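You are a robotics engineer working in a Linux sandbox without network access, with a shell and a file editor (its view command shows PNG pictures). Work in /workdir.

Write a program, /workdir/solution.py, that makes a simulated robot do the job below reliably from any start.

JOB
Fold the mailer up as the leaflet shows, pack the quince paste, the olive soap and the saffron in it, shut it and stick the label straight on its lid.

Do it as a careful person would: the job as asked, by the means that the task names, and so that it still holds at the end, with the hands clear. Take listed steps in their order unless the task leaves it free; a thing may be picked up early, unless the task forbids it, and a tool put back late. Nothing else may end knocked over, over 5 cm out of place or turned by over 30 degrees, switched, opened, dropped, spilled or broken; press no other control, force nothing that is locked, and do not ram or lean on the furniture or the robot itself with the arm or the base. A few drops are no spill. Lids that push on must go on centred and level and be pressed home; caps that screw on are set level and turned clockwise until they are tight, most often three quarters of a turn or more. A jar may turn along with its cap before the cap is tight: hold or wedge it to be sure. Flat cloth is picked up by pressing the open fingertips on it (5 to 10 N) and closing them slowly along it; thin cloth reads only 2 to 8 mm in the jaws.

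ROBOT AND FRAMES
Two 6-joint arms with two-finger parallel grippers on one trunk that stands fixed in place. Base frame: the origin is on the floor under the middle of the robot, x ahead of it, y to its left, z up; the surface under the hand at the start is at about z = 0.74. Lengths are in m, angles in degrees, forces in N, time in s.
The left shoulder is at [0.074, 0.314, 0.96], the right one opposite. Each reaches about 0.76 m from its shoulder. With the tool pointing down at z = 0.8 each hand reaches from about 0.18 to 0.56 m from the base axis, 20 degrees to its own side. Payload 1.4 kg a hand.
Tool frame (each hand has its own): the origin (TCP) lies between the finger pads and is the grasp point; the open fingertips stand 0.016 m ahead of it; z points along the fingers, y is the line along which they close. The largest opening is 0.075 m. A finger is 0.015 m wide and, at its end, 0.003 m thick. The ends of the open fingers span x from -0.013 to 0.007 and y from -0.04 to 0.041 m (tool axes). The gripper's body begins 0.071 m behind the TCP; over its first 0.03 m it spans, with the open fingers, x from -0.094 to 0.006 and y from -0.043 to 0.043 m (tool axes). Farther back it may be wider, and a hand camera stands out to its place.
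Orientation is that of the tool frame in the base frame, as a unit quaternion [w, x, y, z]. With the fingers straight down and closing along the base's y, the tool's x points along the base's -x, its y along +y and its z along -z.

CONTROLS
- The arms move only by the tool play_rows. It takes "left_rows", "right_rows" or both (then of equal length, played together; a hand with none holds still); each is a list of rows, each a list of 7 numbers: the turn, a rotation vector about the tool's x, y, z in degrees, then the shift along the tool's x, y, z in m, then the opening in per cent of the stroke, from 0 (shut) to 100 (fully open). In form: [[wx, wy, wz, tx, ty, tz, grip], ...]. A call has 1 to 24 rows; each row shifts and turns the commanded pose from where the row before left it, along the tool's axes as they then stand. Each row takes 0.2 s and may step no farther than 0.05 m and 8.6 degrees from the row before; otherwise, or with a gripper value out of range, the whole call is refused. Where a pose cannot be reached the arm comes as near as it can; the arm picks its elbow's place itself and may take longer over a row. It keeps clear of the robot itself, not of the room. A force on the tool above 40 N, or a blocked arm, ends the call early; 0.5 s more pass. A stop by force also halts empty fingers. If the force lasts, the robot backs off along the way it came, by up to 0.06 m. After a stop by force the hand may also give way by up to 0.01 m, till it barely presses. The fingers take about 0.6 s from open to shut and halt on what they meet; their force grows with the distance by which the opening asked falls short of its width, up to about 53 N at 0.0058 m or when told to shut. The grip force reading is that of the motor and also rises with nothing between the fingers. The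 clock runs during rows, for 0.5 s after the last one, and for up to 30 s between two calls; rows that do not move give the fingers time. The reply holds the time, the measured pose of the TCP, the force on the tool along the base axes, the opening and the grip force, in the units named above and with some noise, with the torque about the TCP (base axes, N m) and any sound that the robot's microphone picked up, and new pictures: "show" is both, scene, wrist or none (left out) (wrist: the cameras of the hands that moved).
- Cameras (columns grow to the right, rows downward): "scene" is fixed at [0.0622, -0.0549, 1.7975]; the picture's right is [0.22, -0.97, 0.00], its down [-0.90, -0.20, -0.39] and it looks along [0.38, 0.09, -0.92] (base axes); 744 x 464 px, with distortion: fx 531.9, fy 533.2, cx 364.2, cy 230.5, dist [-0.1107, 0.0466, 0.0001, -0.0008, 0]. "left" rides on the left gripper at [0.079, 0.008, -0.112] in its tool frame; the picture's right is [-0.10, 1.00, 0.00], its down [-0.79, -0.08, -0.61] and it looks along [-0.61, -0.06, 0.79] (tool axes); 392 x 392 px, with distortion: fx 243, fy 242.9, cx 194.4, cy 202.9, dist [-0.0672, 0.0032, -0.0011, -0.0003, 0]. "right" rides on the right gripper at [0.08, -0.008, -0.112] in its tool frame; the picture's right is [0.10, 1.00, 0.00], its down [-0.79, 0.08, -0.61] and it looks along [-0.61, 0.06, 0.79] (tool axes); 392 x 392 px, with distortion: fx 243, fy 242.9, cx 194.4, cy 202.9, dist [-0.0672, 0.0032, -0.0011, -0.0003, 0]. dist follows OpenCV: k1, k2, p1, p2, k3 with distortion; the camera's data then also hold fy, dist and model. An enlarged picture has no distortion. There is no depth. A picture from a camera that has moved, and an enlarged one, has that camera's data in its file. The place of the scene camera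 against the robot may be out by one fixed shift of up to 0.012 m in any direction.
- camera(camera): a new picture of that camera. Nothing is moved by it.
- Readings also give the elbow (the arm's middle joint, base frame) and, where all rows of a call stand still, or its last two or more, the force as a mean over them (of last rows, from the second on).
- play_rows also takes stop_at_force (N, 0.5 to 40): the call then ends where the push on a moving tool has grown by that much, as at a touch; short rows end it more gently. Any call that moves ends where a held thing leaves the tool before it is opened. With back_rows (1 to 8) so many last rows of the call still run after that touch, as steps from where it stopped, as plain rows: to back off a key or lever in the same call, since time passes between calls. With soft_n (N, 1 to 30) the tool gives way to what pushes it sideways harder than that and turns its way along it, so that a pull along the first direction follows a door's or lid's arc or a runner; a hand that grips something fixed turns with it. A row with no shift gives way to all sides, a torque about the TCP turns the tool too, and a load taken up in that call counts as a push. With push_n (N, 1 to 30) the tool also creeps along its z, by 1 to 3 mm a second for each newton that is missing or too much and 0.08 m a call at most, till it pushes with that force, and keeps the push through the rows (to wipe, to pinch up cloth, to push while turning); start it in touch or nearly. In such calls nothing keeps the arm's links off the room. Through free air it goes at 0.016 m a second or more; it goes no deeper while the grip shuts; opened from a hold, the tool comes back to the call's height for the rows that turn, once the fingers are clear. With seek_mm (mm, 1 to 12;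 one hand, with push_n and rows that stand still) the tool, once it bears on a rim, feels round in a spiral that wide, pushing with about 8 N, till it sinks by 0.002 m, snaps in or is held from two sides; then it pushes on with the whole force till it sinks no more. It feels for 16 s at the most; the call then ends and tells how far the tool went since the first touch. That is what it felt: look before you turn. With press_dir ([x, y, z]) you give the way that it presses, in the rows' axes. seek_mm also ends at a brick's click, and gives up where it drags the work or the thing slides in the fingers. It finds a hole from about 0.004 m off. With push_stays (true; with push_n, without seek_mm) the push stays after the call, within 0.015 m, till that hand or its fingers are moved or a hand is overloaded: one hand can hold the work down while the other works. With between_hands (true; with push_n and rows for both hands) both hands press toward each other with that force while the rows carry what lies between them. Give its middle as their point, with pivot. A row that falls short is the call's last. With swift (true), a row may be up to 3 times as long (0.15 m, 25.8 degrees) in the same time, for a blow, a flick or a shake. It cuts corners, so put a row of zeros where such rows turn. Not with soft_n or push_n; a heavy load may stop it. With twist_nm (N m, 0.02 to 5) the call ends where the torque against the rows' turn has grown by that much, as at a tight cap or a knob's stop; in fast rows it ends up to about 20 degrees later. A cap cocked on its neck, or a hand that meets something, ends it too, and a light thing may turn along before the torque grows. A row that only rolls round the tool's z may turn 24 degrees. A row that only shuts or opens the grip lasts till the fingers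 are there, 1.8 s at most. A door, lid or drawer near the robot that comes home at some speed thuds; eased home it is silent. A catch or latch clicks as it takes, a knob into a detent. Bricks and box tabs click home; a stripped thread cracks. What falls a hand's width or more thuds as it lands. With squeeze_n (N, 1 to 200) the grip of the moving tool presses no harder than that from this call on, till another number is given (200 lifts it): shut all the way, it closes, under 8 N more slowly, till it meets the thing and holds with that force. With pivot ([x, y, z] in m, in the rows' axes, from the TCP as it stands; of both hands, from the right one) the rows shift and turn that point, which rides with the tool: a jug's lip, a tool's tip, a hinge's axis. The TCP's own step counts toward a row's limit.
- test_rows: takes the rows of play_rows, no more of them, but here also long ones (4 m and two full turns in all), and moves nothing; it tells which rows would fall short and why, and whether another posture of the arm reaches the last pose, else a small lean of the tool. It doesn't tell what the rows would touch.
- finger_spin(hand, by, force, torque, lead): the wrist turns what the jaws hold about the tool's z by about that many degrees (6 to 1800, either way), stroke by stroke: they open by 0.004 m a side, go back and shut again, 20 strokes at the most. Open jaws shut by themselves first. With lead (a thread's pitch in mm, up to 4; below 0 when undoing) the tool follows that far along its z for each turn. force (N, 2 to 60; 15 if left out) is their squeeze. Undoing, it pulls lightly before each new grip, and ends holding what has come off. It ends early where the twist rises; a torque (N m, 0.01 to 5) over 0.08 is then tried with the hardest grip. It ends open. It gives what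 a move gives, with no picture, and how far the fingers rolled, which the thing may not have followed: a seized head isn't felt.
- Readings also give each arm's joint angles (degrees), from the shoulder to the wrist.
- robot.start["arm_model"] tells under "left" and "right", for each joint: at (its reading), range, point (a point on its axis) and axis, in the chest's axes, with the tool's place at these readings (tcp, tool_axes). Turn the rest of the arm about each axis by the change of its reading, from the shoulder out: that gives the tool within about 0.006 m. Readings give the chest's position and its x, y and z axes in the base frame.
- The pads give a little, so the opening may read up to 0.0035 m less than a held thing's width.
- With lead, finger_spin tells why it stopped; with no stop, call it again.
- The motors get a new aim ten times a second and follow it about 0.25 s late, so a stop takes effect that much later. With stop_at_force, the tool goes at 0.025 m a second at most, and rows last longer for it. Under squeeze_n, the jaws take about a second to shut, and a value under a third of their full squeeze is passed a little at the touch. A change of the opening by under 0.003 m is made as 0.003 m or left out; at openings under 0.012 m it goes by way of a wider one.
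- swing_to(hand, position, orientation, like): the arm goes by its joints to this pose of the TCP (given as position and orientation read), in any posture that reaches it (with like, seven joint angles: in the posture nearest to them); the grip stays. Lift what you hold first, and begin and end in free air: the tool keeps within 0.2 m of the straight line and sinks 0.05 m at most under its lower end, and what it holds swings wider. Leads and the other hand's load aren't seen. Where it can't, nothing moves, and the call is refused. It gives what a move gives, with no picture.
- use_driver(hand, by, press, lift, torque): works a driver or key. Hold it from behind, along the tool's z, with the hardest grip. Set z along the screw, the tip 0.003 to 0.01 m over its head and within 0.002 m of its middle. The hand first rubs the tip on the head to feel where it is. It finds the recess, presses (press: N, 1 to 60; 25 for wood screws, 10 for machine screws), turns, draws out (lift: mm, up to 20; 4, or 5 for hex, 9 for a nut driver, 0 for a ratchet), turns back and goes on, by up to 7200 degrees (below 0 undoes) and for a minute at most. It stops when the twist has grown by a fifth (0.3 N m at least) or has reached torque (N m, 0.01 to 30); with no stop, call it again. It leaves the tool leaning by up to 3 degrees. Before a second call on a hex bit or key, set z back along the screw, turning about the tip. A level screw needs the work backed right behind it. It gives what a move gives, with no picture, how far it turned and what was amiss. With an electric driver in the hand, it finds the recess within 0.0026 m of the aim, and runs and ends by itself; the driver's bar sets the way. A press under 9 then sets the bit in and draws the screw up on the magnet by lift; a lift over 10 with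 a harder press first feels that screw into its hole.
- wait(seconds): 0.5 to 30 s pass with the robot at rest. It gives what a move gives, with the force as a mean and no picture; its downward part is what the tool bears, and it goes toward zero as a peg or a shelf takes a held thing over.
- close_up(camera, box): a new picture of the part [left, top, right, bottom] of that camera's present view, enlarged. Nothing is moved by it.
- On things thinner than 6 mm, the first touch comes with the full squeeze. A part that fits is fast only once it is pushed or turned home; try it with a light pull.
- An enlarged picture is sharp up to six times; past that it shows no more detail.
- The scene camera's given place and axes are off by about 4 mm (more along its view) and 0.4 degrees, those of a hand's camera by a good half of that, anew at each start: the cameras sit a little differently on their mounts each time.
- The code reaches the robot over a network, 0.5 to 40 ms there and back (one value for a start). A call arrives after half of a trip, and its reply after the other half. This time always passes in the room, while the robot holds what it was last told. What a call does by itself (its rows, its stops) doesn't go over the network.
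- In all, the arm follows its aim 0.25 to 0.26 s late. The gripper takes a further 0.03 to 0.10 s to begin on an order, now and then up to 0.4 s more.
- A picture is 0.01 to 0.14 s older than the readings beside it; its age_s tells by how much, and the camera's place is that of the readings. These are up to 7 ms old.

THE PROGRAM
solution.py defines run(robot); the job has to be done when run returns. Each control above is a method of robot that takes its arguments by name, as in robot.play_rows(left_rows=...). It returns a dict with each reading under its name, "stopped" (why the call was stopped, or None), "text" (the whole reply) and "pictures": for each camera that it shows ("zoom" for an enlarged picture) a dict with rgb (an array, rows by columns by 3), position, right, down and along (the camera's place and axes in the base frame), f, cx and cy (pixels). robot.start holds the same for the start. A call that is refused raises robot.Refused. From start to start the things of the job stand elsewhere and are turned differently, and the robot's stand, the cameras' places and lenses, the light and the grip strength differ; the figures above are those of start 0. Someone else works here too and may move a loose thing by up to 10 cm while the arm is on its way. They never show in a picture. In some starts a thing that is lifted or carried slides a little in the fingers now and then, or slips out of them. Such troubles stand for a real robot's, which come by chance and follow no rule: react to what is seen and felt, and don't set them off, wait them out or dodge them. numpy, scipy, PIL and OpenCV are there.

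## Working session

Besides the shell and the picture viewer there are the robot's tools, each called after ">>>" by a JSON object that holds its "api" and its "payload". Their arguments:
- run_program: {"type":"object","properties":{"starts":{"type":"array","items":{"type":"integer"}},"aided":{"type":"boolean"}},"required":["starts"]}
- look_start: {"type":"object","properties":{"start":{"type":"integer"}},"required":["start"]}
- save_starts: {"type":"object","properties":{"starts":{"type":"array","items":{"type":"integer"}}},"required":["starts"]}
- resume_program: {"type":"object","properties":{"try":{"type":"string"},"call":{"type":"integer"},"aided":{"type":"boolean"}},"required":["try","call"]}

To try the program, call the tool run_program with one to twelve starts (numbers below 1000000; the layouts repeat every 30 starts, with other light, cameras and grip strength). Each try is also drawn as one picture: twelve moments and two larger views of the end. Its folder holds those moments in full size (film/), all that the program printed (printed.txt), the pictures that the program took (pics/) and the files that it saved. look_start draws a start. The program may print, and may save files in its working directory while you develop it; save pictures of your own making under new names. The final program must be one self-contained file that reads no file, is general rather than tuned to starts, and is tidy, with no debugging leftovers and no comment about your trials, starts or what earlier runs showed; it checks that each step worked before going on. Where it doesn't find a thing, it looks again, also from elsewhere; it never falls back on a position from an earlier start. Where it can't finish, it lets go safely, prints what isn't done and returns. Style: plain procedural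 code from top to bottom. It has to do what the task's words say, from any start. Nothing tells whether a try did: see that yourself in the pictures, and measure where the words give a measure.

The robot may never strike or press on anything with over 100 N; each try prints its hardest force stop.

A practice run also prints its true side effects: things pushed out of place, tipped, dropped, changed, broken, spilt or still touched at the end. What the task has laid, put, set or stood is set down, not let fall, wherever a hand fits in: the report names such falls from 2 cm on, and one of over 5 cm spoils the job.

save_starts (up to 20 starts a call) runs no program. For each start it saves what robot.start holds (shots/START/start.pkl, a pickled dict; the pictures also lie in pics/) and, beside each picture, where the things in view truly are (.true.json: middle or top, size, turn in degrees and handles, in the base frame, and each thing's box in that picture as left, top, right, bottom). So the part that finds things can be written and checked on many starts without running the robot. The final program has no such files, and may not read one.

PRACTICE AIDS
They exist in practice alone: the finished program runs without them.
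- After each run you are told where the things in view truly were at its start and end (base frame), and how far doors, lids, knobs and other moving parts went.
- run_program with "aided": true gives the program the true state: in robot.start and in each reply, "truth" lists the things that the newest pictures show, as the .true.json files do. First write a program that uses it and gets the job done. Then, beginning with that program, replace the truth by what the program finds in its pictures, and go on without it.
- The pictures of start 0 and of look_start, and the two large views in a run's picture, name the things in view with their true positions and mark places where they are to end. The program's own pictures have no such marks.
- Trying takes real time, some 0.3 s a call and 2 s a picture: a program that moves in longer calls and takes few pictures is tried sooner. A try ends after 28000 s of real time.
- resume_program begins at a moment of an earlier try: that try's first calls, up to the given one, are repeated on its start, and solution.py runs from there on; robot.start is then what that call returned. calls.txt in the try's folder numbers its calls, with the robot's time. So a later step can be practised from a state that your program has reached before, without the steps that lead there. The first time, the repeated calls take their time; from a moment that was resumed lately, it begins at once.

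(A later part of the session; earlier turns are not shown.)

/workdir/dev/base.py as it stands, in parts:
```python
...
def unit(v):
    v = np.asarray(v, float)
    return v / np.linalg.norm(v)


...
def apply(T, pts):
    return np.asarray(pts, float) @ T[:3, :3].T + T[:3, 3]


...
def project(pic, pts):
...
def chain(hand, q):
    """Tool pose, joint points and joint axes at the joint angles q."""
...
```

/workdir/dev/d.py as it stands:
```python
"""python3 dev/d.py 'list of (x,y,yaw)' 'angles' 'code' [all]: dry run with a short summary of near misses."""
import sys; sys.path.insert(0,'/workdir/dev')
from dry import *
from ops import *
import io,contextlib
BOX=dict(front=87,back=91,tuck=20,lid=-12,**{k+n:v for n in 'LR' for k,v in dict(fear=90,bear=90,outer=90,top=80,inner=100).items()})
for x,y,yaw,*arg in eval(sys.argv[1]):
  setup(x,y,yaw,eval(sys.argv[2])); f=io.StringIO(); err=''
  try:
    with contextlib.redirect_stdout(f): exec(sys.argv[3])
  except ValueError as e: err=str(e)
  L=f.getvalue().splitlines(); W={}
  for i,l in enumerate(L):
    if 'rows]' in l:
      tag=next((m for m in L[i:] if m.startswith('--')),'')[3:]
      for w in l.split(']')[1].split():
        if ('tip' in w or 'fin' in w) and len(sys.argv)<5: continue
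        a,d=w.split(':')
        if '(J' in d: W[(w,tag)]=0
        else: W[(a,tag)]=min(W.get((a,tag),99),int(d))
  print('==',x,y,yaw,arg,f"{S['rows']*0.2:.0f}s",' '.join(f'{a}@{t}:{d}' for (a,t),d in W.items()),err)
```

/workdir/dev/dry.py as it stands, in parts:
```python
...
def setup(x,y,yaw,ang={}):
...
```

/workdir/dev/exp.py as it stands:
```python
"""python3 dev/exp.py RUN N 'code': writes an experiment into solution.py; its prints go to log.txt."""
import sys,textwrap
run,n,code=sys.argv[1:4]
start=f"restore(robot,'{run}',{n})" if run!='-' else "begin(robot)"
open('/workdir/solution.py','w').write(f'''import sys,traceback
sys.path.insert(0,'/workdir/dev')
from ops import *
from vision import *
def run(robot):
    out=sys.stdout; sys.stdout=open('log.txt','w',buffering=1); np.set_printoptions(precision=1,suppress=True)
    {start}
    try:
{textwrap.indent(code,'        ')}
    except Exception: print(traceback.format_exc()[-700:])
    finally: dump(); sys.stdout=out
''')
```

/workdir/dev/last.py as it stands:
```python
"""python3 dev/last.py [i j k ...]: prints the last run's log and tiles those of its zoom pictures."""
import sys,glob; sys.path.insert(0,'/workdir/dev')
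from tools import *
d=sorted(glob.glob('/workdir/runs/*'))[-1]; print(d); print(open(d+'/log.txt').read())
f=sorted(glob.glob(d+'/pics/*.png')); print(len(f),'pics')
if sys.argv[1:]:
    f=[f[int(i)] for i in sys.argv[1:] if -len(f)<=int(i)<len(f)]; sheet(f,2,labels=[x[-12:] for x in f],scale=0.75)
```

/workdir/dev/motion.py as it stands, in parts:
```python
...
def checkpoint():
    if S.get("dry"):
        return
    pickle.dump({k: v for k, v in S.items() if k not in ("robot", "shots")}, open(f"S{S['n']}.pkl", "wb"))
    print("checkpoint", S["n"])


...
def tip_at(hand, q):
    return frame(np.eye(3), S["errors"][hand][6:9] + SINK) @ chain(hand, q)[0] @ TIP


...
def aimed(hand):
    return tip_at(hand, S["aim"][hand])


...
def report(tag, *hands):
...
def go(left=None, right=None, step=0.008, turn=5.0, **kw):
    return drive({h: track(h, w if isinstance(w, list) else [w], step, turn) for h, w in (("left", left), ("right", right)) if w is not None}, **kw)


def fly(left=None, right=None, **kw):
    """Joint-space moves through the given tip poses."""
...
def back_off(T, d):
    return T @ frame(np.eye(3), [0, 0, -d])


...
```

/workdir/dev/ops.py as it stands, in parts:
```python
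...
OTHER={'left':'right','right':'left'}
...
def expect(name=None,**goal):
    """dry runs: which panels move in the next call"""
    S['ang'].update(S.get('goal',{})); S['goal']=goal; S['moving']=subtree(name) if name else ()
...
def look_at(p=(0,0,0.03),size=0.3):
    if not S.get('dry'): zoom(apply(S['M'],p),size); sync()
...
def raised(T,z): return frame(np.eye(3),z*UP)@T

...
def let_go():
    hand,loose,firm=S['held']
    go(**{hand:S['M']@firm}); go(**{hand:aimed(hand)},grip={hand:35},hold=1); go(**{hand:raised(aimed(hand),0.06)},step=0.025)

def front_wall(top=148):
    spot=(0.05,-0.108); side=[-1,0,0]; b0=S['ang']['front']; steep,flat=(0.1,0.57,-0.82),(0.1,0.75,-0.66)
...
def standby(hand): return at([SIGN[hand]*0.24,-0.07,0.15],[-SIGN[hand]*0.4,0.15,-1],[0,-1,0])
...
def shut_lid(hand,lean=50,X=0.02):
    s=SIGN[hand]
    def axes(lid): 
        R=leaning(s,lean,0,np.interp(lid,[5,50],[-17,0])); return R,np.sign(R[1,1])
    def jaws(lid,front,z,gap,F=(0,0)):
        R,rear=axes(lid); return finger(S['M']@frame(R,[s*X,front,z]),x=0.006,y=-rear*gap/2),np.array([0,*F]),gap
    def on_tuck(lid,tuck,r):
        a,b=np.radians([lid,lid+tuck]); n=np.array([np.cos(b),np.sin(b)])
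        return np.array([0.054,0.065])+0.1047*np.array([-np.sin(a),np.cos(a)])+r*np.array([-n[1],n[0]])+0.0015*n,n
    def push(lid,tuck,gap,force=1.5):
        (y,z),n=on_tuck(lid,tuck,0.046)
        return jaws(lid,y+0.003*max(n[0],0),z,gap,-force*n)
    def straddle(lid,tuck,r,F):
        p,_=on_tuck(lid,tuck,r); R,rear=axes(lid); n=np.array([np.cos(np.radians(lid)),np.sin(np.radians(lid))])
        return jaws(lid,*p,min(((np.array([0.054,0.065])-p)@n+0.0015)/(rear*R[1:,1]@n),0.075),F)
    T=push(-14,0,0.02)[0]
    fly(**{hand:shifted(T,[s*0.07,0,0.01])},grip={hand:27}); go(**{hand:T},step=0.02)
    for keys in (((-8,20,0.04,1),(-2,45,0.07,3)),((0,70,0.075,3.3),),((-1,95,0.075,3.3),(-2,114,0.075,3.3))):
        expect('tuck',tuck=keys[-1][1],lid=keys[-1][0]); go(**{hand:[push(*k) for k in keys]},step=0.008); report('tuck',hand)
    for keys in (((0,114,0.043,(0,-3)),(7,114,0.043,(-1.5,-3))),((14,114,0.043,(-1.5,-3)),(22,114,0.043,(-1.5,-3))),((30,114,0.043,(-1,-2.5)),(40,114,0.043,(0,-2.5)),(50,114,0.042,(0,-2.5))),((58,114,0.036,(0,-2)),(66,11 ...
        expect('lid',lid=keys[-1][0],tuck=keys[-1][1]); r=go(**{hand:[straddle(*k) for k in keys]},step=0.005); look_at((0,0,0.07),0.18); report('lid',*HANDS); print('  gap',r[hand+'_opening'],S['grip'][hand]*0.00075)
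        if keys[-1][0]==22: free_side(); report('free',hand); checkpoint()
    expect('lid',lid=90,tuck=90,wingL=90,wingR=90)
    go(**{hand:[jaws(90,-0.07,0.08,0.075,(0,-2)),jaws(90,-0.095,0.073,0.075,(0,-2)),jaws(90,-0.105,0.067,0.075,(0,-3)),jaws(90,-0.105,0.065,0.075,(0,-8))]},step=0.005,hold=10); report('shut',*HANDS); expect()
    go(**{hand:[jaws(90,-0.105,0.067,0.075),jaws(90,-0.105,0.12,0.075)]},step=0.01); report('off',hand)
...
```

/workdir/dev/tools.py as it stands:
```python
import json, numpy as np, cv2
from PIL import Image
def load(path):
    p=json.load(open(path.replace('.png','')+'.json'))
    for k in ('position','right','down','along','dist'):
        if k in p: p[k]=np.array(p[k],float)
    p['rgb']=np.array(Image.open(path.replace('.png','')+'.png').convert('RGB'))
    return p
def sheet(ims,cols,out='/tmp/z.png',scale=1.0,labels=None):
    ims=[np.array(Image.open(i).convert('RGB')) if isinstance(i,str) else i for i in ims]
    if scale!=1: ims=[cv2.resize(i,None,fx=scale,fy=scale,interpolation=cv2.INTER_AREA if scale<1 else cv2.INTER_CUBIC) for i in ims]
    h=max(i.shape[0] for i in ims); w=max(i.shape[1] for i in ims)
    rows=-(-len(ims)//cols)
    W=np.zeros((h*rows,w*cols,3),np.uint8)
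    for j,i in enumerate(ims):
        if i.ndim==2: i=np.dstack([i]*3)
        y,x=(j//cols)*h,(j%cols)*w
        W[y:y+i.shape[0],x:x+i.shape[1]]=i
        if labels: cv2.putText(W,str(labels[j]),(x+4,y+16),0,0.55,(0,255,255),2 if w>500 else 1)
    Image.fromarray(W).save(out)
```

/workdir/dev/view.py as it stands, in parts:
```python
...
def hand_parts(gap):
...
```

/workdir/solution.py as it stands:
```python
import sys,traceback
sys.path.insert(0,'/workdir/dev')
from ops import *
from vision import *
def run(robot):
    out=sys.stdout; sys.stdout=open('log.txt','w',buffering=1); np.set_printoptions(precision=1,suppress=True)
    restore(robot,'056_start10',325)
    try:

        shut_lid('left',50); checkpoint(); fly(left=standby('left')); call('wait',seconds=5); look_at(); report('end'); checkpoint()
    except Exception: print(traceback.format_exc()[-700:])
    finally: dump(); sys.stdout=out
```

>>> {"api": "resume_program", "payload": {"try": "056_start10", "call": 325, "aided": true}}

```text
start 10: the program ran to its end; ended at 646 s after 19 calls; force stops 0; side effects: parcel lid is still touched; parcel flap is still touched; parcel left dust is still touched; picture: runs/059_start10/film.png
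truly, at the start (base frame, m): mailer middle [0.517, 0.128, 0.741], turned 13.0 degrees; quince paste middle [0.433, 0.536, 0.749], turned 103.0 degrees; mailer inside top [0.516, 0.132, 0.743], turned 13.0 degrees; olive soap middle [0.586, 0.528, 0.749], turned -175.0 degrees; saffron middle [0.407, -0.254, 0.748], turned -112.0 degrees; label middle [0.505, -0.18, 0.815], turned -90.0 degrees; mailer left inner wall middle [0.325, 0.085, 0.741], turned to 0.0 degrees (shut 90.0, open 0.0); mailer left wall top middle [0.359, 0.092, 0.741], turned to 0.0 degrees (shut 90.0, open 0.0); mailer left lid wing middle [0.376, 0.272, 0.741], turned to 0.0 degrees (shut 90.0, open 0.0); mailer left front ear middle [0.425, 0.02, 0.741], turned to -0.0 degrees (shut 90.0, open 0.0); mailer left back ear middle [0.387, 0.186, 0.741], turned to 0.0 degrees (shut 90.0, open 0.0); mailer left outer wall middle [0.394, 0.1, 0.741], turned to -0.0 degrees (shut 90.0, open 0.0); mailer lid middle [0.479, 0.295, 0.741], turned to -0.0 degrees (shut 90.0, open 0.0); mailer tuck flap middle [0.462, 0.374, 0.741], turned to -0.0 degrees (shut 90.0, open 0.0); mailer back wall middle [0.498, 0.212, 0.741], turned to -0.0 degrees (shut 90.0, open 0.0); mailer front wall middle [0.536, 0.044, 0.741], turned to 0.0 degrees (shut 90.0, open 0.0)
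truly, at the end (base frame, m): mailer middle [0.383, -0.145, 0.741], turned -23.0 degrees; quince paste middle [0.386, -0.147, 0.752], turned 59.0 degrees; mailer inside top [0.385, -0.142, 0.743], turned -23.0 degrees; olive soap middle [0.337, -0.118, 0.752], turned -128.0 degrees; saffron middle [0.428, -0.184, 0.751], turned 58.0 degrees; label middle [0.505, -0.18, 0.815], turned -90.0 degrees; mailer left lid wing middle [0.327, -0.079, 0.862], turned to 100.3 degrees (shut 90.0, open 0.0); mailer left wall top middle [0.3, -0.11, 0.807], turned to 81.2 degrees (shut 90.0, open 0.0); mailer left inner wall middle [0.303, -0.111, 0.776], turned to 98.1 degrees (shut 90.0, open 0.0); mailer left outer wall middle [0.297, -0.109, 0.774], turned to 89.6 degrees (shut 90.0, open 0.0); mailer left front ear middle [0.288, -0.138, 0.773], turned to 89.5 degrees (shut 90.0, open 0.0); mailer front wall middle [0.362, -0.195, 0.774], turned to 89.5 degrees (shut 90.0, open 0.0); mailer lid middle [0.407, -0.088, 0.858], turned to -10.7 degrees (shut 90.0, open 0.0); mailer back wall middle [0.404, -0.096, 0.774], turned to 90.8 degrees (shut 90.0, open 0.0); mailer tuck flap middle [0.404, -0.095, 0.934], turned to 44.4 degrees (shut 90.0, open 0.0); mailer right lid wing middle [0.47, -0.14, 0.862], turned to 99.3 degrees (shut 90.0, open 0.0)
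truly, parts that move: mailer left inner wall turns from 90 (shut) to 0 (open) degrees: 0 at the start, 0 to 98.1 on the way, 98.1 at the end; mailer left wall top turns from 90 (shut) to 0 (open) degrees: 0 at the start, 0 to 81.2 on the way, 81.2 at the end; mailer left lid wing turns from 90 (shut) to 0 (open) degrees: 0 at the start, 0 to 100.3 on the way, 100.3 at the end; mailer left front ear turns from 90 (shut) to 0 (open) degrees: -0 at the start, -0 to 89.5 on the way, 89.5 at the end; mailer left back ear turns from 90 (shut) to 0 (open) degrees: 0 at the start, 0 to 0 on the way, 0 at the end; mailer left outer wall turns from 90 (shut) to 0 (open) degrees: -0 at the start, -0 to 89.7 on the way, 89.6 at the end; mailer lid turns from 90 (shut) to 0 (open) degrees: -0 at the start, -12.9 to -0 on the way, -10.7 at the end; mailer tuck flap turns from 90 (shut) to 0 (open) degrees: -0 at the start, -0 to 104.7 on the way, 44.4 at the end
```

```bash
cd /workdir; python3 dev/last.py -4 -3 -2 -1 | sed -E 's/(fear|bear|inner|outer|top)[LR]:[0-9]* ?//g' | cut -c1-260
```

```text
/workdir/runs/059_start10
328 tuck |l p[-24, 65, 197] e[2, 1, 0] F[2, 4, 2] |M [385, 43, 741] -82 t0 back:90 front:89 lid:-6 tuck:51 wingL:100 wingR:100
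329 tuck |l p[-25, 46, 177] e[2, -3, -1] F[1, 3, 2] |M [385, 43, 741] -82 t0 back:90 front:89 lid:-6 tuck:80 wingL:100 wingR:100
330 tuck |l p[-27, 47, 153] e[0, -4, 8] F[-1, -3, 8] |M [385, 43, 741] -82 t0 front:89 lid:-6 tuck:104 wingL:100 wingR:100
332 lid |l p[-19, 45, 162] e[4, 16, 17] F[-2, 7, 7] |r p[89, -32, 48] e[1, -2, 0] F[0, 1, 10] |M [384, 43, 742] -82 t0 front:89 lid:-6 tuck:104 wingL:100 wingR:100
  gap 0.0468 0.0478269389375006
334 lid |l p[-14, 42, 165] e[7, 32, 33] F[-3, 7, 10] |r p[89, -31, 48] e[1, -1, 0] F[0, 1, 10] |M [384, 43, 741] -82 t0 front:89 lid:-6 tuck:104 wingL:100 wingR:100
  gap 0.0507 0.05108232750452716
337 free |l p[1, 14, 167] e[22, 4, 35] F[1, 2, 10] |M [361, -32, 751] -82 t6 front:89 lid:-9 tuck:104 wingL:99 wingR:100
checkpoint 337
339 lid |l p[-43, 45, 174] e[45, 20, 77] F[-2, -2, 21] |r p[86, -37, 70] e[11, -26, -18] F[-3, 4, -10] |M [361, -33, 750] -82 t5 front:89 lid:-8 tuck:104 wingL:99 wingR:100
  gap 0.0616 0.06297416685636313
341 lid |l p[-68, 35, 81] e[-1, 5, -1] F[0, 0, 3] |r p[19, -21, 80] e[2, -14, -8] F[-1, 1, -2] |M [358, -91, 741] -60 t0 front:90 lid:-12 wingL:98 wingR:99
  gap 0.0746 0.07425888311945607
343 shut |l p[-21, -17, 75] e[-5, 50, 6] F[-6, 9, 15] |r p[38, -38, 77] e[21, -31, -11] F[4, -1, -1] |M [383, -145, 742] -23 t0 back:91 front:90 lid:-11 tuck:45 wingL:100 wingR:99
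SHORT 344 ['row 3 (row 3: the arm would meet the other arm; short by 0.009 m and 1.0 degrees)']
econds=5); look_at(); report('end'); checkpoint()
    ~~~~~~~~^^^^^^^^^^^
  File "/workdir/dev/ops.py", line 309, in shut_lid
    go(**{hand:[jaws(90,-0.105,0.067,0.075),jaws(90,-0.105,0.12,0.075)]},step=0.01); report('off',hand)
    ~~^^^^^^^^^^^^^^^^^^^^^^^^^^^^^^^^^^^^^^^^^^^^^^^^^^^^^^^^^^^^^^^^^^^^^^^^^^^^^
  File "/workdir/dev/motion.py", line 242, in go
    return drive({h: track(h, w if isinstance(w, list) else [w], step, turn) for h, w in (("left", left), ("right", right)) if w is not None}, **kw)
  File "/workdir/dev/motion.py", line 233, in drive
    if S.get("strict", True): raise ValueError("stopped")
                              ^^^^^^^^^^^^^^^^^^^^^^^^^^^
ValueError: stopped


5 pics
```

View /tmp/z.png

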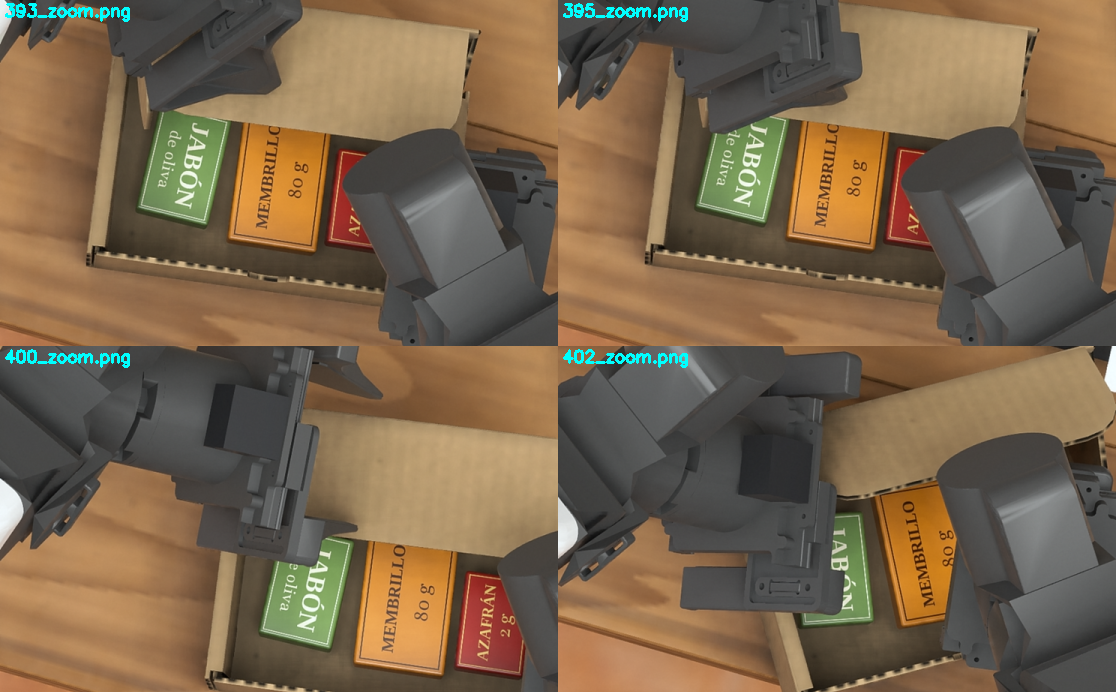

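```bash
cd /workdir; python3 - <<'E'
s=open('/workdir/dev/ops.py').read()
a=s.index("    for keys in (((0,114,0.043,(0,-3))"); b=s.index("    expect('lid',lid=90,tuck=90,wingL=90")
s=s[:a]+'''    expect('tuck',lid=-6,tuck=114); go(**{hand:straddle(-6,114,0.043,(0,-3.5))},step=0.005); report('straddled',hand); expect()
    let_go(); fly(**{OTHER[hand]:standby(OTHER[hand])}); report('free',hand); checkpoint()
    for keys in (((0,114,0.043,(-1.5,-5)),(7,114,0.043,(-2,-5))),((14,114,0.043,(-1.5,-5)),(22,114,0.043,(-1,-4.5))),((30,114,0.043,(-0.5,-4)),(40,114,0.043,(0,-3.3)),(50,114,0.042,(0,-2.7))),((58,114,0.036,(0,-2)),(66,110,0.03,(0,-2)))):
        expect('lid',lid=keys[-1][0],tuck=keys[-1][1]); r=go(**{hand:[straddle(*k) for k in keys]},step=0.005); look_at((0,0,0.07),0.18); report('lid',hand); print('  gap',r[hand+'_opening'],S['grip'][hand]*0.00075)
'''+s[b:]
s=s.replace("go(**{hand:raised(aimed(hand),0.06)},step=0.025)\n\ndef front_wall","go(**{hand:back_off(aimed(hand),0.06)},step=0.025)\n\ndef front_wall")
s=s.replace("go(**{hand:S['M']@firm}); go(**{hand:aimed(hand)},grip={hand:35},hold=1)","go(**{hand:S['M']@firm}); go(**{hand:aimed(hand)},grip={hand:25},hold=1)")
open('/workdir/dev/ops.py','w').write(s)
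E
python3 dev/d.py "[(0.40,0.04,-82,0.045),(0.42,0.04,-80,0.045),(0.42,0.06,-75,0.045),(0.41,0.06,-70,0.045),(0.41,0.08,-82,0.045),(0.41,0.06,-75,0.055)]" "{**BOX,'wingR':100}" "pinch('right',arg[0],wall=89); move(S['M'],0); wing('left'); shut_lid('left',50)" all | sed -E 's/r.tip-?1\/front@[a-zA-Z]*:-[0-9] //g'
```

```text
== 0.4 0.04 -82 [0.045] 53s r.cam/feeder@wingL:13 l.tip-1/wingL@wingL:-3 l.tip1/lid@wingL:-3 l.fin1/lid@wingL:-7 l.fin1/tuck@wingL:-7 l.fin-1/tuck@wingL:-11 l.tip1/wingL@wingL:-4 l.fin1/wingL@wingL:-7 r.cam/feeder@tuck:13 ARMS.tip-1/body@tuck:31 r.cam/feeder@straddled:13 r.cam/feeder@free:13 
== 0.42 0.04 -80 [0.045] 53s r.cam/feeder@moved:8 r.cam/feeder@wingL:7 l.tip-1/wingL@wingL:-3 l.tip1/lid@wingL:-3 l.fin1/lid@wingL:-7 l.fin1/tuck@wingL:-7 l.fin-1/tuck@wingL:-11 l.tip1/wingL@wingL:-4 l.fin1/wingL@wingL:-7 r.cam/feeder@tuck:7 ARMS.tip-1/body@tuck:31 r.cam/feeder@straddled:7 r.cam/feeder@free:7 
== 0.42 0.06 -75 [0.045] 53s r.cam/feeder@moved:14 r.cam/feeder@wingL:14 l.tip-1/wingL@wingL:-3 l.tip1/lid@wingL:-3 l.fin1/lid@wingL:-7 l.fin1/tuck@wingL:-7 l.fin-1/tuck@wingL:-11 l.tip1/wingL@wingL:-4 l.fin1/wingL@wingL:-7 r.cam/feeder@tuck:14 ARMS.tip-1/body@tuck:31 r.cam/feeder@straddled:14 r.cam/feeder@free:14 
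== 0.41 0.06 -70 [0.045] 53s r.cam/feeder@moved:13 r.cam/feeder@wingL:13 l.tip-1/wingL@wingL:-3 l.tip1/lid@wingL:-3 l.fin1/lid@wingL:-7 l.fin1/tuck@wingL:-7 l.fin-1/tuck@wingL:-11 l.tip1/wingL@wingL:-4 l.fin1/wingL@wingL:-7 r.cam/feeder@tuck:13 ARMS.tip-1/body@tuck:31 r.cam/feeder@straddled:13 r.cam/feeder@free:13 
== 0.41 0.08 -82 [0.045] 53s l:77..80(J3)@wingL:0 l.tip-1/wingL@wingL:-3 l.tip1/lid@wingL:-3 l.fin1/lid@wingL:-7 l.fin1/tuck@wingL:-7 l.fin-1/tuck@wingL:-11 l.tip1/wingL@wingL:-4 l.fin1/wingL@wingL:-7 ARMS.tip-1/body@tuck:31 
== 0.41 0.06 -75 [0.055] 53s r.cam/feeder@moved:8 r.cam/feeder@wingL:7 l.tip-1/wingL@wingL:-3 l.tip1/lid@wingL:-3 l.fin1/lid@wingL:-7 l.fin1/tuck@wingL:-7 l.fin-1/tuck@wingL:-11 l.tip1/wingL@wingL:-4 l.fin1/wingL@wingL:-7 r.cam/feeder@tuck:7 ARMS.tip-1/body@tuck:35 r.cam/feeder@straddled:7 r.cam/feeder@free:7 
```

```bash
cd /workdir; python3 dev/exp.py 055_start10 310 "
S['ang']['front']=89; pinch('right',0.045,wall=89); move(lying(0.41,0.07,-78)); follow(); wing('left'); checkpoint()
shut_lid('left',50); checkpoint(); fly(left=standby('left')); call('wait',seconds=5); look_at(); report('end'); checkpoint()"
```

```text
(no output)
```

>>> {"api": "resume_program", "payload": {"try": "055_start10", "call": 310, "aided": true}}

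```text
start 10: the program ran to its end; ended at 650 s after 33 calls; force stops 0; side effects: parcel on the floor; picture: runs/060_start10/film.png
truly, at the start (base frame, m): mailer middle [0.517, 0.128, 0.741], turned 13.0 degrees; quince paste middle [0.433, 0.536, 0.749], turned 103.0 degrees; mailer inside top [0.516, 0.132, 0.743], turned 13.0 degrees; olive soap middle [0.586, 0.528, 0.749], turned -175.0 degrees; saffron middle [0.407, -0.254, 0.748], turned -112.0 degrees; label middle [0.505, -0.18, 0.815], turned -90.0 degrees; mailer left inner wall middle [0.325, 0.085, 0.741], turned to 0.0 degrees (shut 90.0, open 0.0); mailer left wall top middle [0.359, 0.092, 0.741], turned to 0.0 degrees (shut 90.0, open 0.0); mailer left lid wing middle [0.376, 0.272, 0.741], turned to 0.0 degrees (shut 90.0, open 0.0); mailer left front ear middle [0.425, 0.02, 0.741], turned to -0.0 degrees (shut 90.0, open 0.0); mailer left back ear middle [0.387, 0.186, 0.741], turned to 0.0 degrees (shut 90.0, open 0.0); mailer left outer wall middle [0.394, 0.1, 0.741], turned to -0.0 degrees (shut 90.0, open 0.0); mailer lid middle [0.479, 0.295, 0.741], turned to -0.0 degrees (shut 90.0, open 0.0); mailer tuck flap middle [0.462, 0.374, 0.741], turned to -0.0 degrees (shut 90.0, open 0.0); mailer back wall middle [0.498, 0.212, 0.741], turned to -0.0 degrees (shut 90.0, open 0.0); mailer front wall middle [0.536, 0.044, 0.741], turned to 0.0 degrees (shut 90.0, open 0.0)
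truly, at the end (base frame, m): mailer middle [0.273, 0.045, 0.055], turned -94.0 degrees; quince paste middle [0.342, 0.044, 0.012], turned 178.0 degrees; mailer inside top [0.275, 0.044, 0.052], turned -94.0 degrees; olive soap middle [0.312, 0.097, 0.033], turned 30.0 degrees; saffron middle [0.341, 0.116, 0.035], turned -178.0 degrees; label middle [0.505, -0.18, 0.815], turned -90.0 degrees; label feeder middle [0.546, -0.18, 0.777], turned -90.0 degrees
truly, parts that move: mailer left inner wall turns from 90 (shut) to 0 (open) degrees: 0 at the start, 0 to 98.2 on the way, 98.2 at the end; mailer left wall top turns from 90 (shut) to 0 (open) degrees: 0 at the start, 0 to 81.1 on the way, 81.1 at the end; mailer left lid wing turns from 90 (shut) to 0 (open) degrees: 0 at the start, 0 to 172 on the way, 122.2 at the end; mailer left front ear turns from 90 (shut) to 0 (open) degrees: -0 at the start, -0 to 89.5 on the way, 89.5 at the end; mailer left back ear turns from 90 (shut) to 0 (open) degrees: 0 at the start, 0 to 89.5 on the way, 89.5 at the end; mailer left outer wall turns from 90 (shut) to 0 (open) degrees: -0 at the start, -0 to 89.6 on the way, 89.6 at the end; mailer lid turns from 90 (shut) to 0 (open) degrees: -0 at the start, -16.3 to 8.5 on the way, 3 at the end; mailer tuck flap turns from 90 (shut) to 0 (open) degrees: -0 at the start, -0 to 40.7 on the way, 21.2 at the end
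```

```bash
cd /workdir; python3 dev/last.py -4 -3 -2 -1 | sed -E 's/(fear|bear|inner|outer|top)[LR]:[0-9]* ?//g' | cut -c1-260
```

```text
/workdir/runs/060_start10
  gap 0.0021
314 moved |r p[50, -58, 35] e[5, -3, -1] F[1, 0, 12] |M [394, 66, 741] -79 t0 back:90 front:90 lid:-14 wingR:100
  follow err [-0.3  2.5] 0.8
317 wingL |l p[-114, 54, 114] e[4, -5, 1] F[-1, 4, 0] |M [393, 66, 743] -79 t1 front:91 wingL:50 wingR:100
318 wingL |l p[-89, 58, 123] e[2, 2, 1] F[-1, 4, 0] |M [394, 66, 742] -79 t0 front:90 lid:-10 wingL:86
319 wingL |l p[-59, 66, 121] e[2, 2, 0] F[-2, -3, 1] |M [394, 66, 741] -79 t0 front:90 lid:-16 tuck:17 wingL:126
320 wingL |l p[-51, 60, 121] e[-5, 1, -3] F[-3, 1, 0] |M [394, 66, 741] -79 t0 back:90 front:90 lid:-12 tuck:9 wingL:172
  gap 0.0068
322 held |l p[-53, 62, 121] e[-5, 1, -2] F[-3, 3, -1] |M [394, 66, 741] -79 t0 front:90 lid:-12 tuck:8 wingL:172
checkpoint 324
327 tuck |l p[-23, 77, 206] e[3, 13, 9] F[1, 9, 4] |M [393, 66, 741] -79 t0 back:91 front:90 lid:-4 tuck:26 wingL:100 wingR:100
328 tuck |l p[-22, 80, 200] e[5, 31, 21] F[0, 10, 7] |M [393, 66, 741] -79 t0 back:91 front:90 lid:-4 tuck:27 wingL:100 wingR:100
329 tuck |l p[-20, 94, 180] e[7, 43, 34] F[-2, 2, 10] |M [393, 66, 741] -79 t0 back:91 front:90 lid:-8 tuck:41 wingL:100 wingR:100
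330 straddled |l p[-21, 83, 173] e[1, 36, 19] F[-1, 8, 5] |M [393, 67, 741] -78 t0 back:91 front:90 lid:-7 tuck:36 wingL:100 wingR:100
334 free |l p[-25, 49, 157] e[-2, 3, 3] F[-1, 0, 2] |M [377, 63, 741] -72 t0 back:91 lid:4 tuck:21 wingL:99 wingR:100
checkpoint 334
336 lid |l p[-17, 69, 125] e[-13, -13, -20] F[0, 1, 0] |M [345, 55, 741] -65 t0 back:91 front:89 lid:8 tuck:21 wingL:99 wingR:100
  gap 0.0471 0.0478269389375006
338 lid |l p[-27, 63, 115] e[-16, -8, -17] F[2, 2, 1] |M [293, 29, 744] -55 t8 back:91 lid:6 tuck:21 wingL:99 wingR:99
  gap 0.0502 0.05108232750452716
340 lid |l p[-6, 36, 87] e[-7, -4, -10] F[1, 1, 3] |M [238, 37, 717] -87 t34 back:90 lid:3 tuck:21 wingL:122 wingR:99
  gap 0.0629 0.06297416685636313
call 341 HEARD heard: thud
342 lid |l p[-11, -50, 71] e[-6, -6, -11] F[0, 0, 4] |M [273, 45, 55] -94 t89 
  gap 0.0738 0.07425888311945607
SHORT 343 ["row 12 (row 12: the arm would meet the robot's body; short by 0.005 m and 0.0 degrees)"]
.075,(0,-2)),jaws(90,-0.105,0.067,0.075,(0,-3)),jaws(90,-0.105,0.065,0.075,(0,-8))]},step=0.005,hold=10); report('shut',*HANDS); expect()
    ~~^^^^^^^^^^^^^^^^^^^^^^^^^^^^^^^^^^^^^^^^^^^^^^^^^^^^^^^^^^^^^^^^^^^^^^^^^^^^^^^^^^^^^^^^^^^^^^^^^^^^^^^^^^^^^^^^^^^^^^^^^^^^^^^^^^^^^^^^^^^^^^^^^^^^^^^^^^^^^^^^^^^^^^^^^
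  File "/workdir/dev/motion.py", line 242, in go
    return drive({h: track(h, w if isinstance(w, list) else [w], step, turn) for h, w in (("left", left), ("right", right)) if w is not None}, **kw)
  File "/workdir/dev/motion.py", line 233, in drive
    if S.get("strict", True): raise ValueError("stopped")
                              ^^^^^^^^^^^^^^^^^^^^^^^^^^^
ValueError: stopped


6 pics
```

View /tmp/z.png

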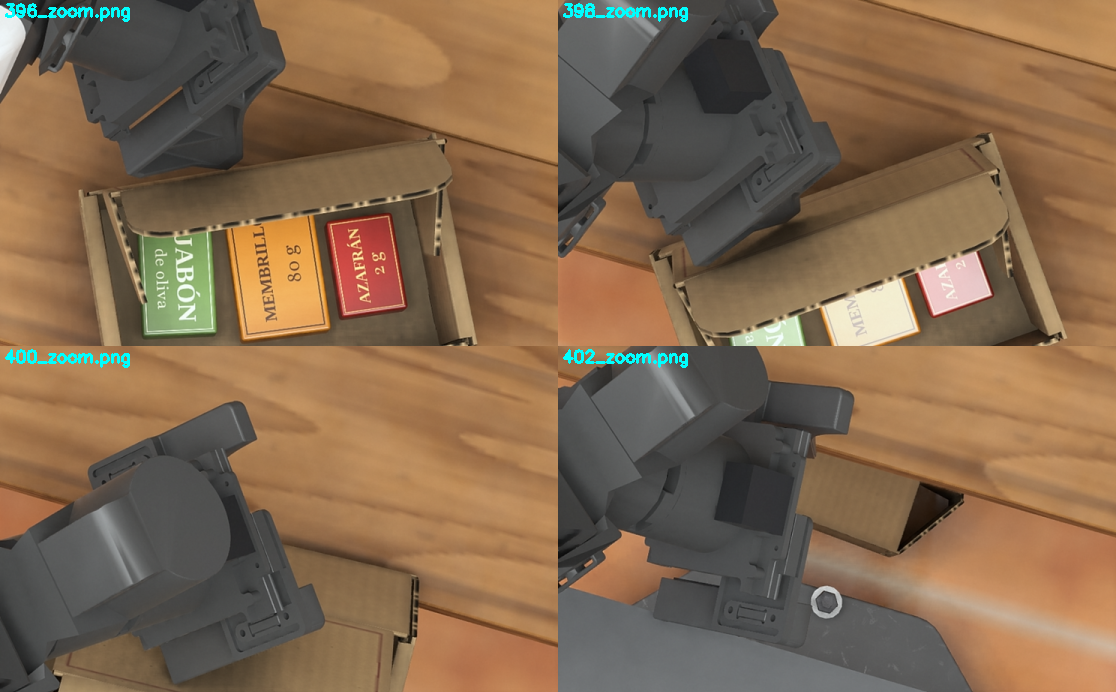

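```bash
cd /workdir; for r in 044 045 046 047 051; do echo "== $r"; grep -E '^[0-9]+ ' runs/${r}_start10/log.txt | grep 'lid:' | sed -E 's/\|[lr] p[^|]*//g; s/\|M \[[^]]*\] -?[0-9]+ t[0-9]+//; s/(fear|inner|top)[LR]:-?[0-9]* ?//g' | cut -c1-110 | awk '{k=$0; sub(/^[0-9]+ [a-zA-Z ]*/,"",k); match($0,/lid:-?[0-9]+/); v=substr($0,RSTART,RLENGTH); if(v!=p) print; p=v}'; done
```

```text
== 044
94 back  back:29 front:38 lid:13 tuck:34
95 back  back:38 front:38 lid:11 tuck:26
96 back  back:38 front:38 lid:3 tuck:25
104 back  back:146 bearL:-25 bearR:-25 front:34 lid:-12
105 more  back:150 bearL:-37 bearR:-37 front:34 lid:-17
106 more  back:159 bearL:-71 bearR:-71 front:34 lid:-31
108 held  back:160 bearL:-74 bearR:-74 front:34 lid:-32
113 rest  back:93 bearL:-40 front:34 lid:-14 tuck:19
162 left it  back:92 bearL:-40 front:86 lid:-11
169 opened  bearR:90 front:86 lid:-12 outerR:90 
== 045
183 rest  back:91 bearL:-40 front:85 lid:-12
== 046
184 before  back:91 bearL:-40 front:85 lid:-12
== 047
200 moved  back:91 bearR:90 front:88 lid:-13 outerR:90 
222 upright  back:91 bearL:92 bearR:90 front:90 lid:-6 outerR:90 wingL:10
223 left it  back:91 bearR:90 front:90 lid:-11 outerR:90 
== 051
253 done  back:90 front:89 lid:-12 outerR:90 
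```

```bash
cd /workdir; python3 - <<'E'
import sys,glob; sys.path.insert(0,'dev')
from tools import *
f=sorted(glob.glob('runs/056_start10/pics/*.png'))
im=[np.array(Image.open(x).convert('RGB')) for x in (f[1],f[2])]
sheet(im,1,scale=1.3)
E
```

```text
(no output)
```

View /tmp/z.png

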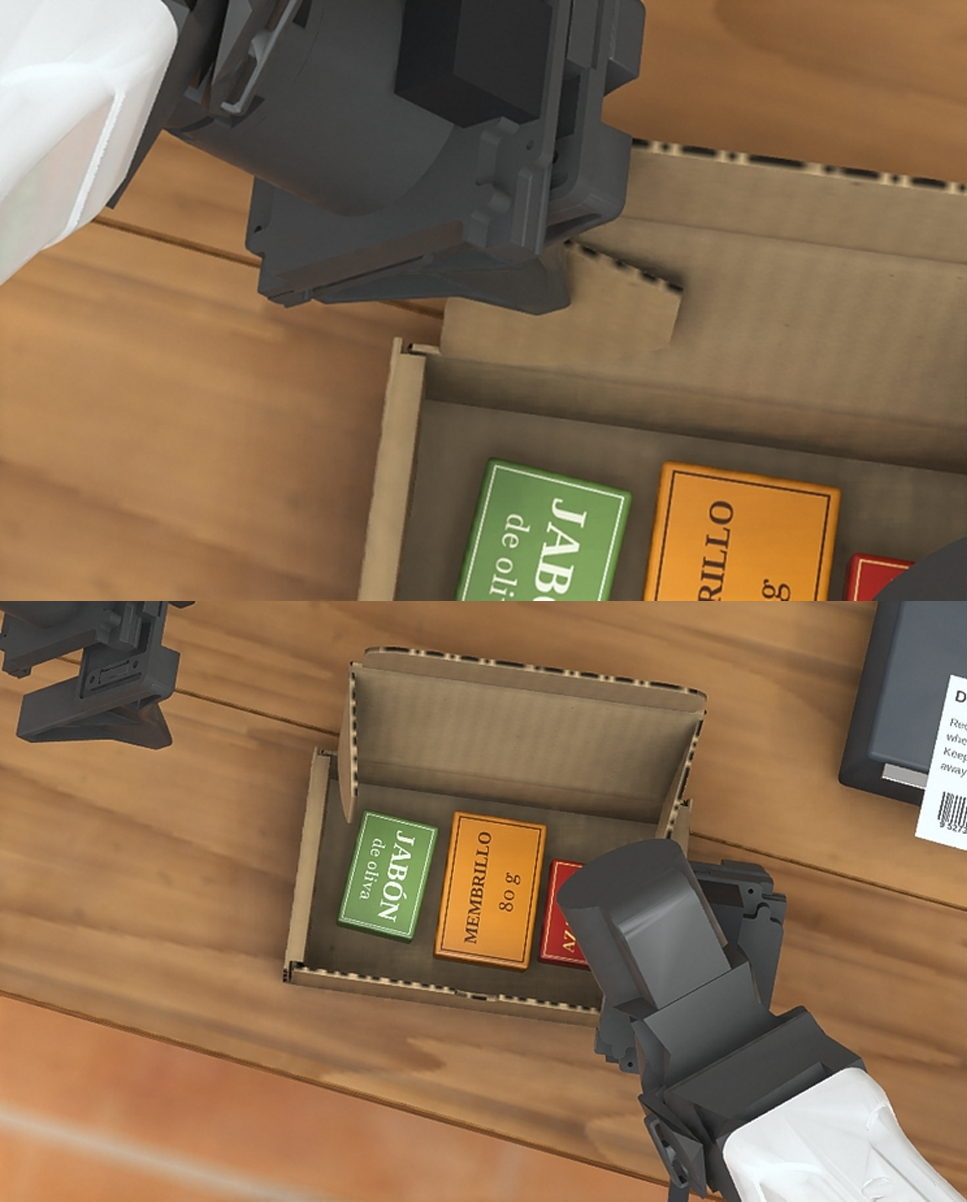

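```bash
cd /workdir; python3 dev/exp.py 027_start10 51 "
S['shots']=[]
for pt,side in (([0.3,1,-0.25],[0,0,1]),([0,0,-1],[-1,0,0]),([0.3,1,-0.25],[-1,0,0])):
    T=frame(tool_axes(pt,side),[0.33,-0.02,0.95] if pt[1] else [0.33,-0.1,0.85])
    for g in (0,100):
        fly(right=T,left=parked('left'),grip={'right':g},hold=4); scene_of(apply(pose('right'),[(x,y,z) for x in (-0.1,0.1) for y in (-0.07,0.07) for z in (0,-0.2)]),0.0)
"
```

```text
(no output)
```

>>> {"api": "resume_program", "payload": {"try": "027_start10", "call": 51, "aided": false}}

```text
start 10: the program ran to its end; ended at 110 s after 0 calls; force stops 0; side effects: none; picture: runs/061_start10/film.png
truly, at the start (base frame, m): mailer middle [0.517, 0.128, 0.741], turned 13.0 degrees; quince paste middle [0.433, 0.536, 0.749], turned 103.0 degrees; mailer inside top [0.516, 0.132, 0.743], turned 13.0 degrees; olive soap middle [0.586, 0.528, 0.749], turned -175.0 degrees; saffron middle [0.407, -0.254, 0.748], turned -112.0 degrees; label middle [0.505, -0.18, 0.815], turned -90.0 degrees; mailer left inner wall middle [0.325, 0.085, 0.741], turned to 0.0 degrees (shut 90.0, open 0.0); mailer left wall top middle [0.359, 0.092, 0.741], turned to 0.0 degrees (shut 90.0, open 0.0); mailer left lid wing middle [0.376, 0.272, 0.741], turned to 0.0 degrees (shut 90.0, open 0.0); mailer left front ear middle [0.425, 0.02, 0.741], turned to -0.0 degrees (shut 90.0, open 0.0); mailer left back ear middle [0.387, 0.186, 0.741], turned to 0.0 degrees (shut 90.0, open 0.0); mailer left outer wall middle [0.394, 0.1, 0.741], turned to -0.0 degrees (shut 90.0, open 0.0); mailer lid middle [0.479, 0.295, 0.741], turned to -0.0 degrees (shut 90.0, open 0.0); mailer tuck flap middle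 [0.462, 0.374, 0.741], turned to -0.0 degrees (shut 90.0, open 0.0); mailer back wall middle [0.498, 0.212, 0.741], turned to -0.0 degrees (shut 90.0, open 0.0); mailer front wall middle [0.536, 0.044, 0.741], turned to 0.0 degrees (shut 90.0, open 0.0)
truly, at the end (base frame, m): mailer middle [0.402, 0.032, 0.742], turned 7.0 degrees; quince paste middle [0.433, 0.536, 0.749], turned 103.0 degrees; mailer inside top [0.401, 0.036, 0.743], turned 7.0 degrees; olive soap middle [0.586, 0.528, 0.749], turned -175.0 degrees; saffron middle [0.407, -0.254, 0.748], turned -112.0 degrees; label middle [0.505, -0.18, 0.815], turned -90.0 degrees; mailer tuck flap middle [0.371, 0.283, 0.742], turned to 0.0 degrees (shut 90.0, open 0.0); mailer left lid wing middle [0.276, 0.189, 0.742], turned to 0.0 degrees (shut 90.0, open 0.0); mailer lid middle [0.381, 0.202, 0.741], turned to 0.0 degrees (shut 90.0, open 0.0)
truly, parts that move: mailer left inner wall turns from 90 (shut) to 0 (open) degrees: 0 at the start, 0 to 0 on the way, 0 at the end; mailer left wall top turns from 90 (shut) to 0 (open) degrees: 0 at the start, 0 to 0 on the way, 0 at the end; mailer left lid wing turns from 90 (shut) to 0 (open) degrees: 0 at the start, 0 to 0 on the way, 0 at the end; mailer left front ear turns from 90 (shut) to 0 (open) degrees: -0 at the start, -0 to -0 on the way, 0 at the end; mailer left back ear turns from 90 (shut) to 0 (open) degrees: 0 at the start, 0 to 0 on the way, 0 at the end; mailer left outer wall turns from 90 (shut) to 0 (open) degrees: -0 at the start, -0 to -0 on the way, 0 at the end; mailer lid turns from 90 (shut) to 0 (open) degrees: -0 at the start, -0 to -0 on the way, 0 at the end; mailer tuck flap turns from 90 (shut) to 0 (open) degrees: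 -0 at the start, -0 to -0 on the way, 0 at the end
```

```bash
cd /workdir; python3 dev/last.py; cat > /tmp/ov.py <<'E'
import sys,glob; sys.path.insert(0,'/workdir/dev')
from view import *
from tools import *
d=sorted(glob.glob('/workdir/runs/*'))[-1]
S.update(pickle.load(open('/workdir/runs/027_start10/S51.pkl','rb')))
ims=[]
for shot,tr,q,n,M,grip in pickle.load(open(d+'/shots.pkl','rb')):
    im=shot['rgb'].copy(); im=np.uint8(255*(im/255.)**0.6); T=tip_at('right',q['right'])
    for k,v in hand_parts(grip['right']*0.00075).items():
        px=np.float32(project(shot,apply(T,v))); cv2.polylines(im,[np.int32(cv2.convexHull(px))],True,(255,255,0),1)
    ims.append(im)
sheet(ims,2,scale=0.9)
E
python3 /tmp/ov.py
```

```text
/workdir/runs/061_start10
Traceback (most recent call last):
  File "solution.py", line 14, in run
    fly(right=T,left=parked('left'),grip={'right':g},hold=4); scene_of(apply(pose('right'),[(x,y,z) for x in (-0.1,0.1) for y in (-0.07,0.07) for z in (0,-0.2)]),0.0)
    ~~~^^^^^^^^^^^^^^^^^^^^^^^^^^^^^^^^^^^^^^^^^^^^^^^^^^^^^
  File "/workdir/dev/motion.py", line 254, in fly
    if miss > 1e-3: raise ValueError(("UNREACHABLE fly", h, miss, q.round()))
                    ^^^^^^^^^^^^^^^^^^^^^^^^^^^^^^^^^^^^^^^^^^^^^^^^^^^^^^^^^
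ValueError: ('UNREACHABLE fly', 'right', np.float64(0.1268025244876334), array([ 24.,  19., 162., -70.,  42., 118.]))


1 picsTraceback (most recent call last):
  File "/tmp/ov.py", line 12, in <module>
    sheet(ims,2,scale=0.9)
    ~~~~~^^^^^^^^^^^^^^^^^
  File "/workdir/dev/tools.py", line 12, in sheet
    h=max(i.shape[0] for i in ims); w=max(i.shape[1] for i in ims)
ValueError: max() iterable argument is empty
```

View /tmp/z.png

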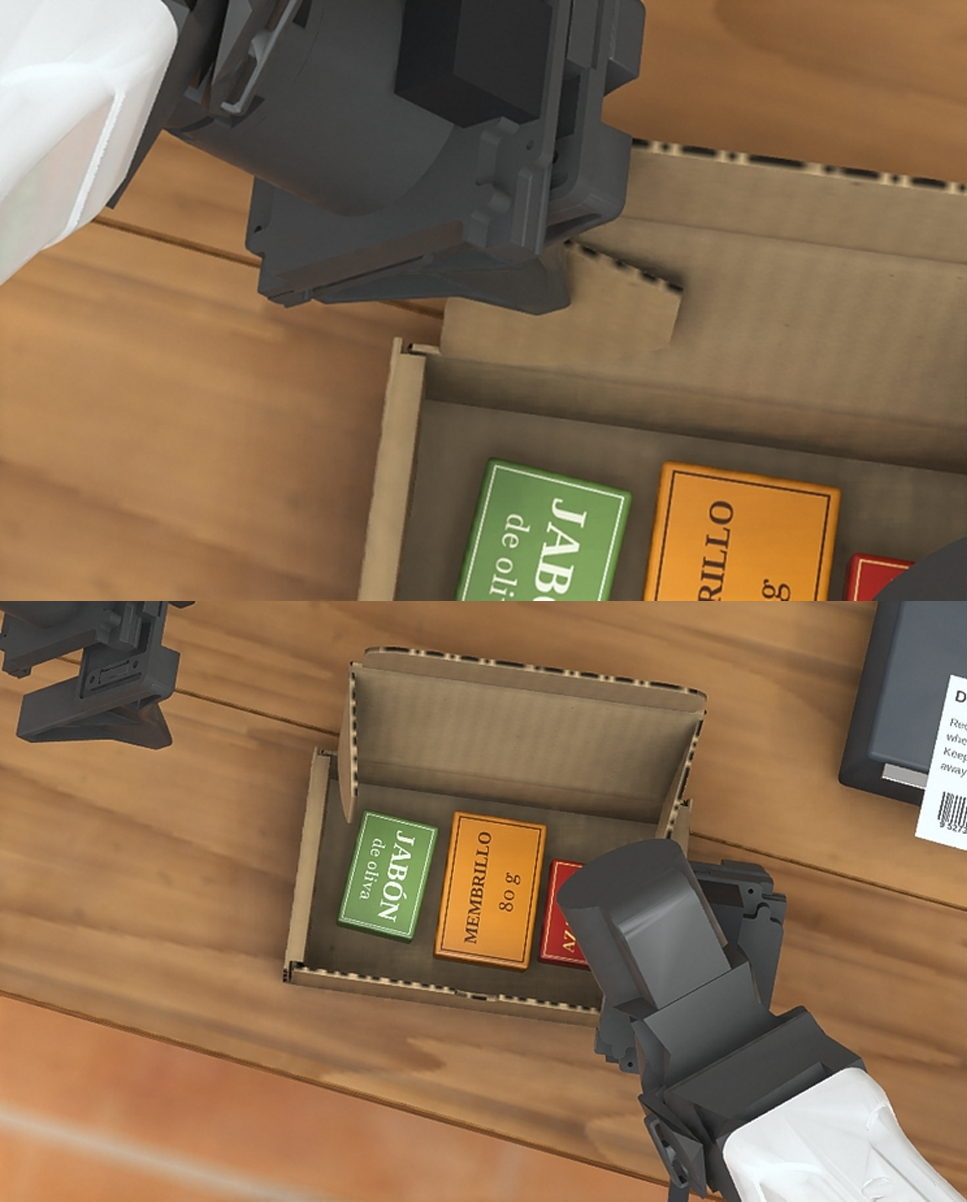

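```bash
cd /workdir; python3 - <<'E'
import sys; sys.path.insert(0,'dev')
from dry import *
import itertools
setup(0.4,0.1,0)
st=pickle.load(open('shots/10/start.pkl','rb')); cam=np.array(st['pictures']['scene']['position']); print(cam)
rng=np.random.default_rng(0)
for axis,sg in ((0,1),(0,-1),(1,1),(1,-1)):
    best=[]
    for i in range(40000):
        q=np.array([rng.uniform(*r) for r in S['arm']['right']['range']])*[0.5,1,1,0.85,0.85,0.9]
        q[1]=rng.uniform(0,70); q[2]=rng.uniform(40,130)
        T=chain('right',q)[0]@TIP; p=T[:3,3]
        if not(0.3<p[0]<0.55 and -0.25<p[1]<0.1 and 0.95<p[2]<1.15): continue
        best.append((sg*T[:3,axis]@unit(cam-p),q))
    c,q=max(best,key=lambda b:b[0]); print(axis,sg,round(c,3),q.round().tolist(),(chain('right',q)[0])[:3,3].round(2))
E
```

```text
[0.1586 0.0918 2.1769]
0 1 0.999 [28.0, 47.0, 66.0, 64.0, 6.0, 82.0] [0.39 0.06 1.05]
0 -1 1.0 [-5.0, 8.0, 117.0, -31.0, 24.0, -26.0] [ 0.52 -0.2   1.07]
1 1 0.999 [-4.0, 9.0, 101.0, -3.0, 18.0, 56.0] [ 0.46 -0.16  1.14]
1 -1 1.0 [25.0, 46.0, 107.0, -68.0, 37.0, -104.0] [0.54 0.04 0.98]
```

```bash
cd /workdir; python3 dev/exp.py 027_start10 51 "
S['shots']=[]
for q in ([-5.0, 8.0, 117.0, -31.0, 24.0, -26.0],[-4.0, 9.0, 101.0, -3.0, 18.0, 56.0],[28.0, 47.0, 66.0, 64.0, 6.0, 82.0]):
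    drive({'right':[(p,np.zeros(3)) for p in by_joints('right',np.array(q),0.04,7.5)]})
    for g in (0,100):
        drive({},grip={'right':g},hold=4); scene_of(apply(pose('right'),[(x,y,z) for x in (-0.1,0.1) for y in (-0.07,0.07) for z in (0,-0.2)]),0.0)
"
```

```text
(no output)
```

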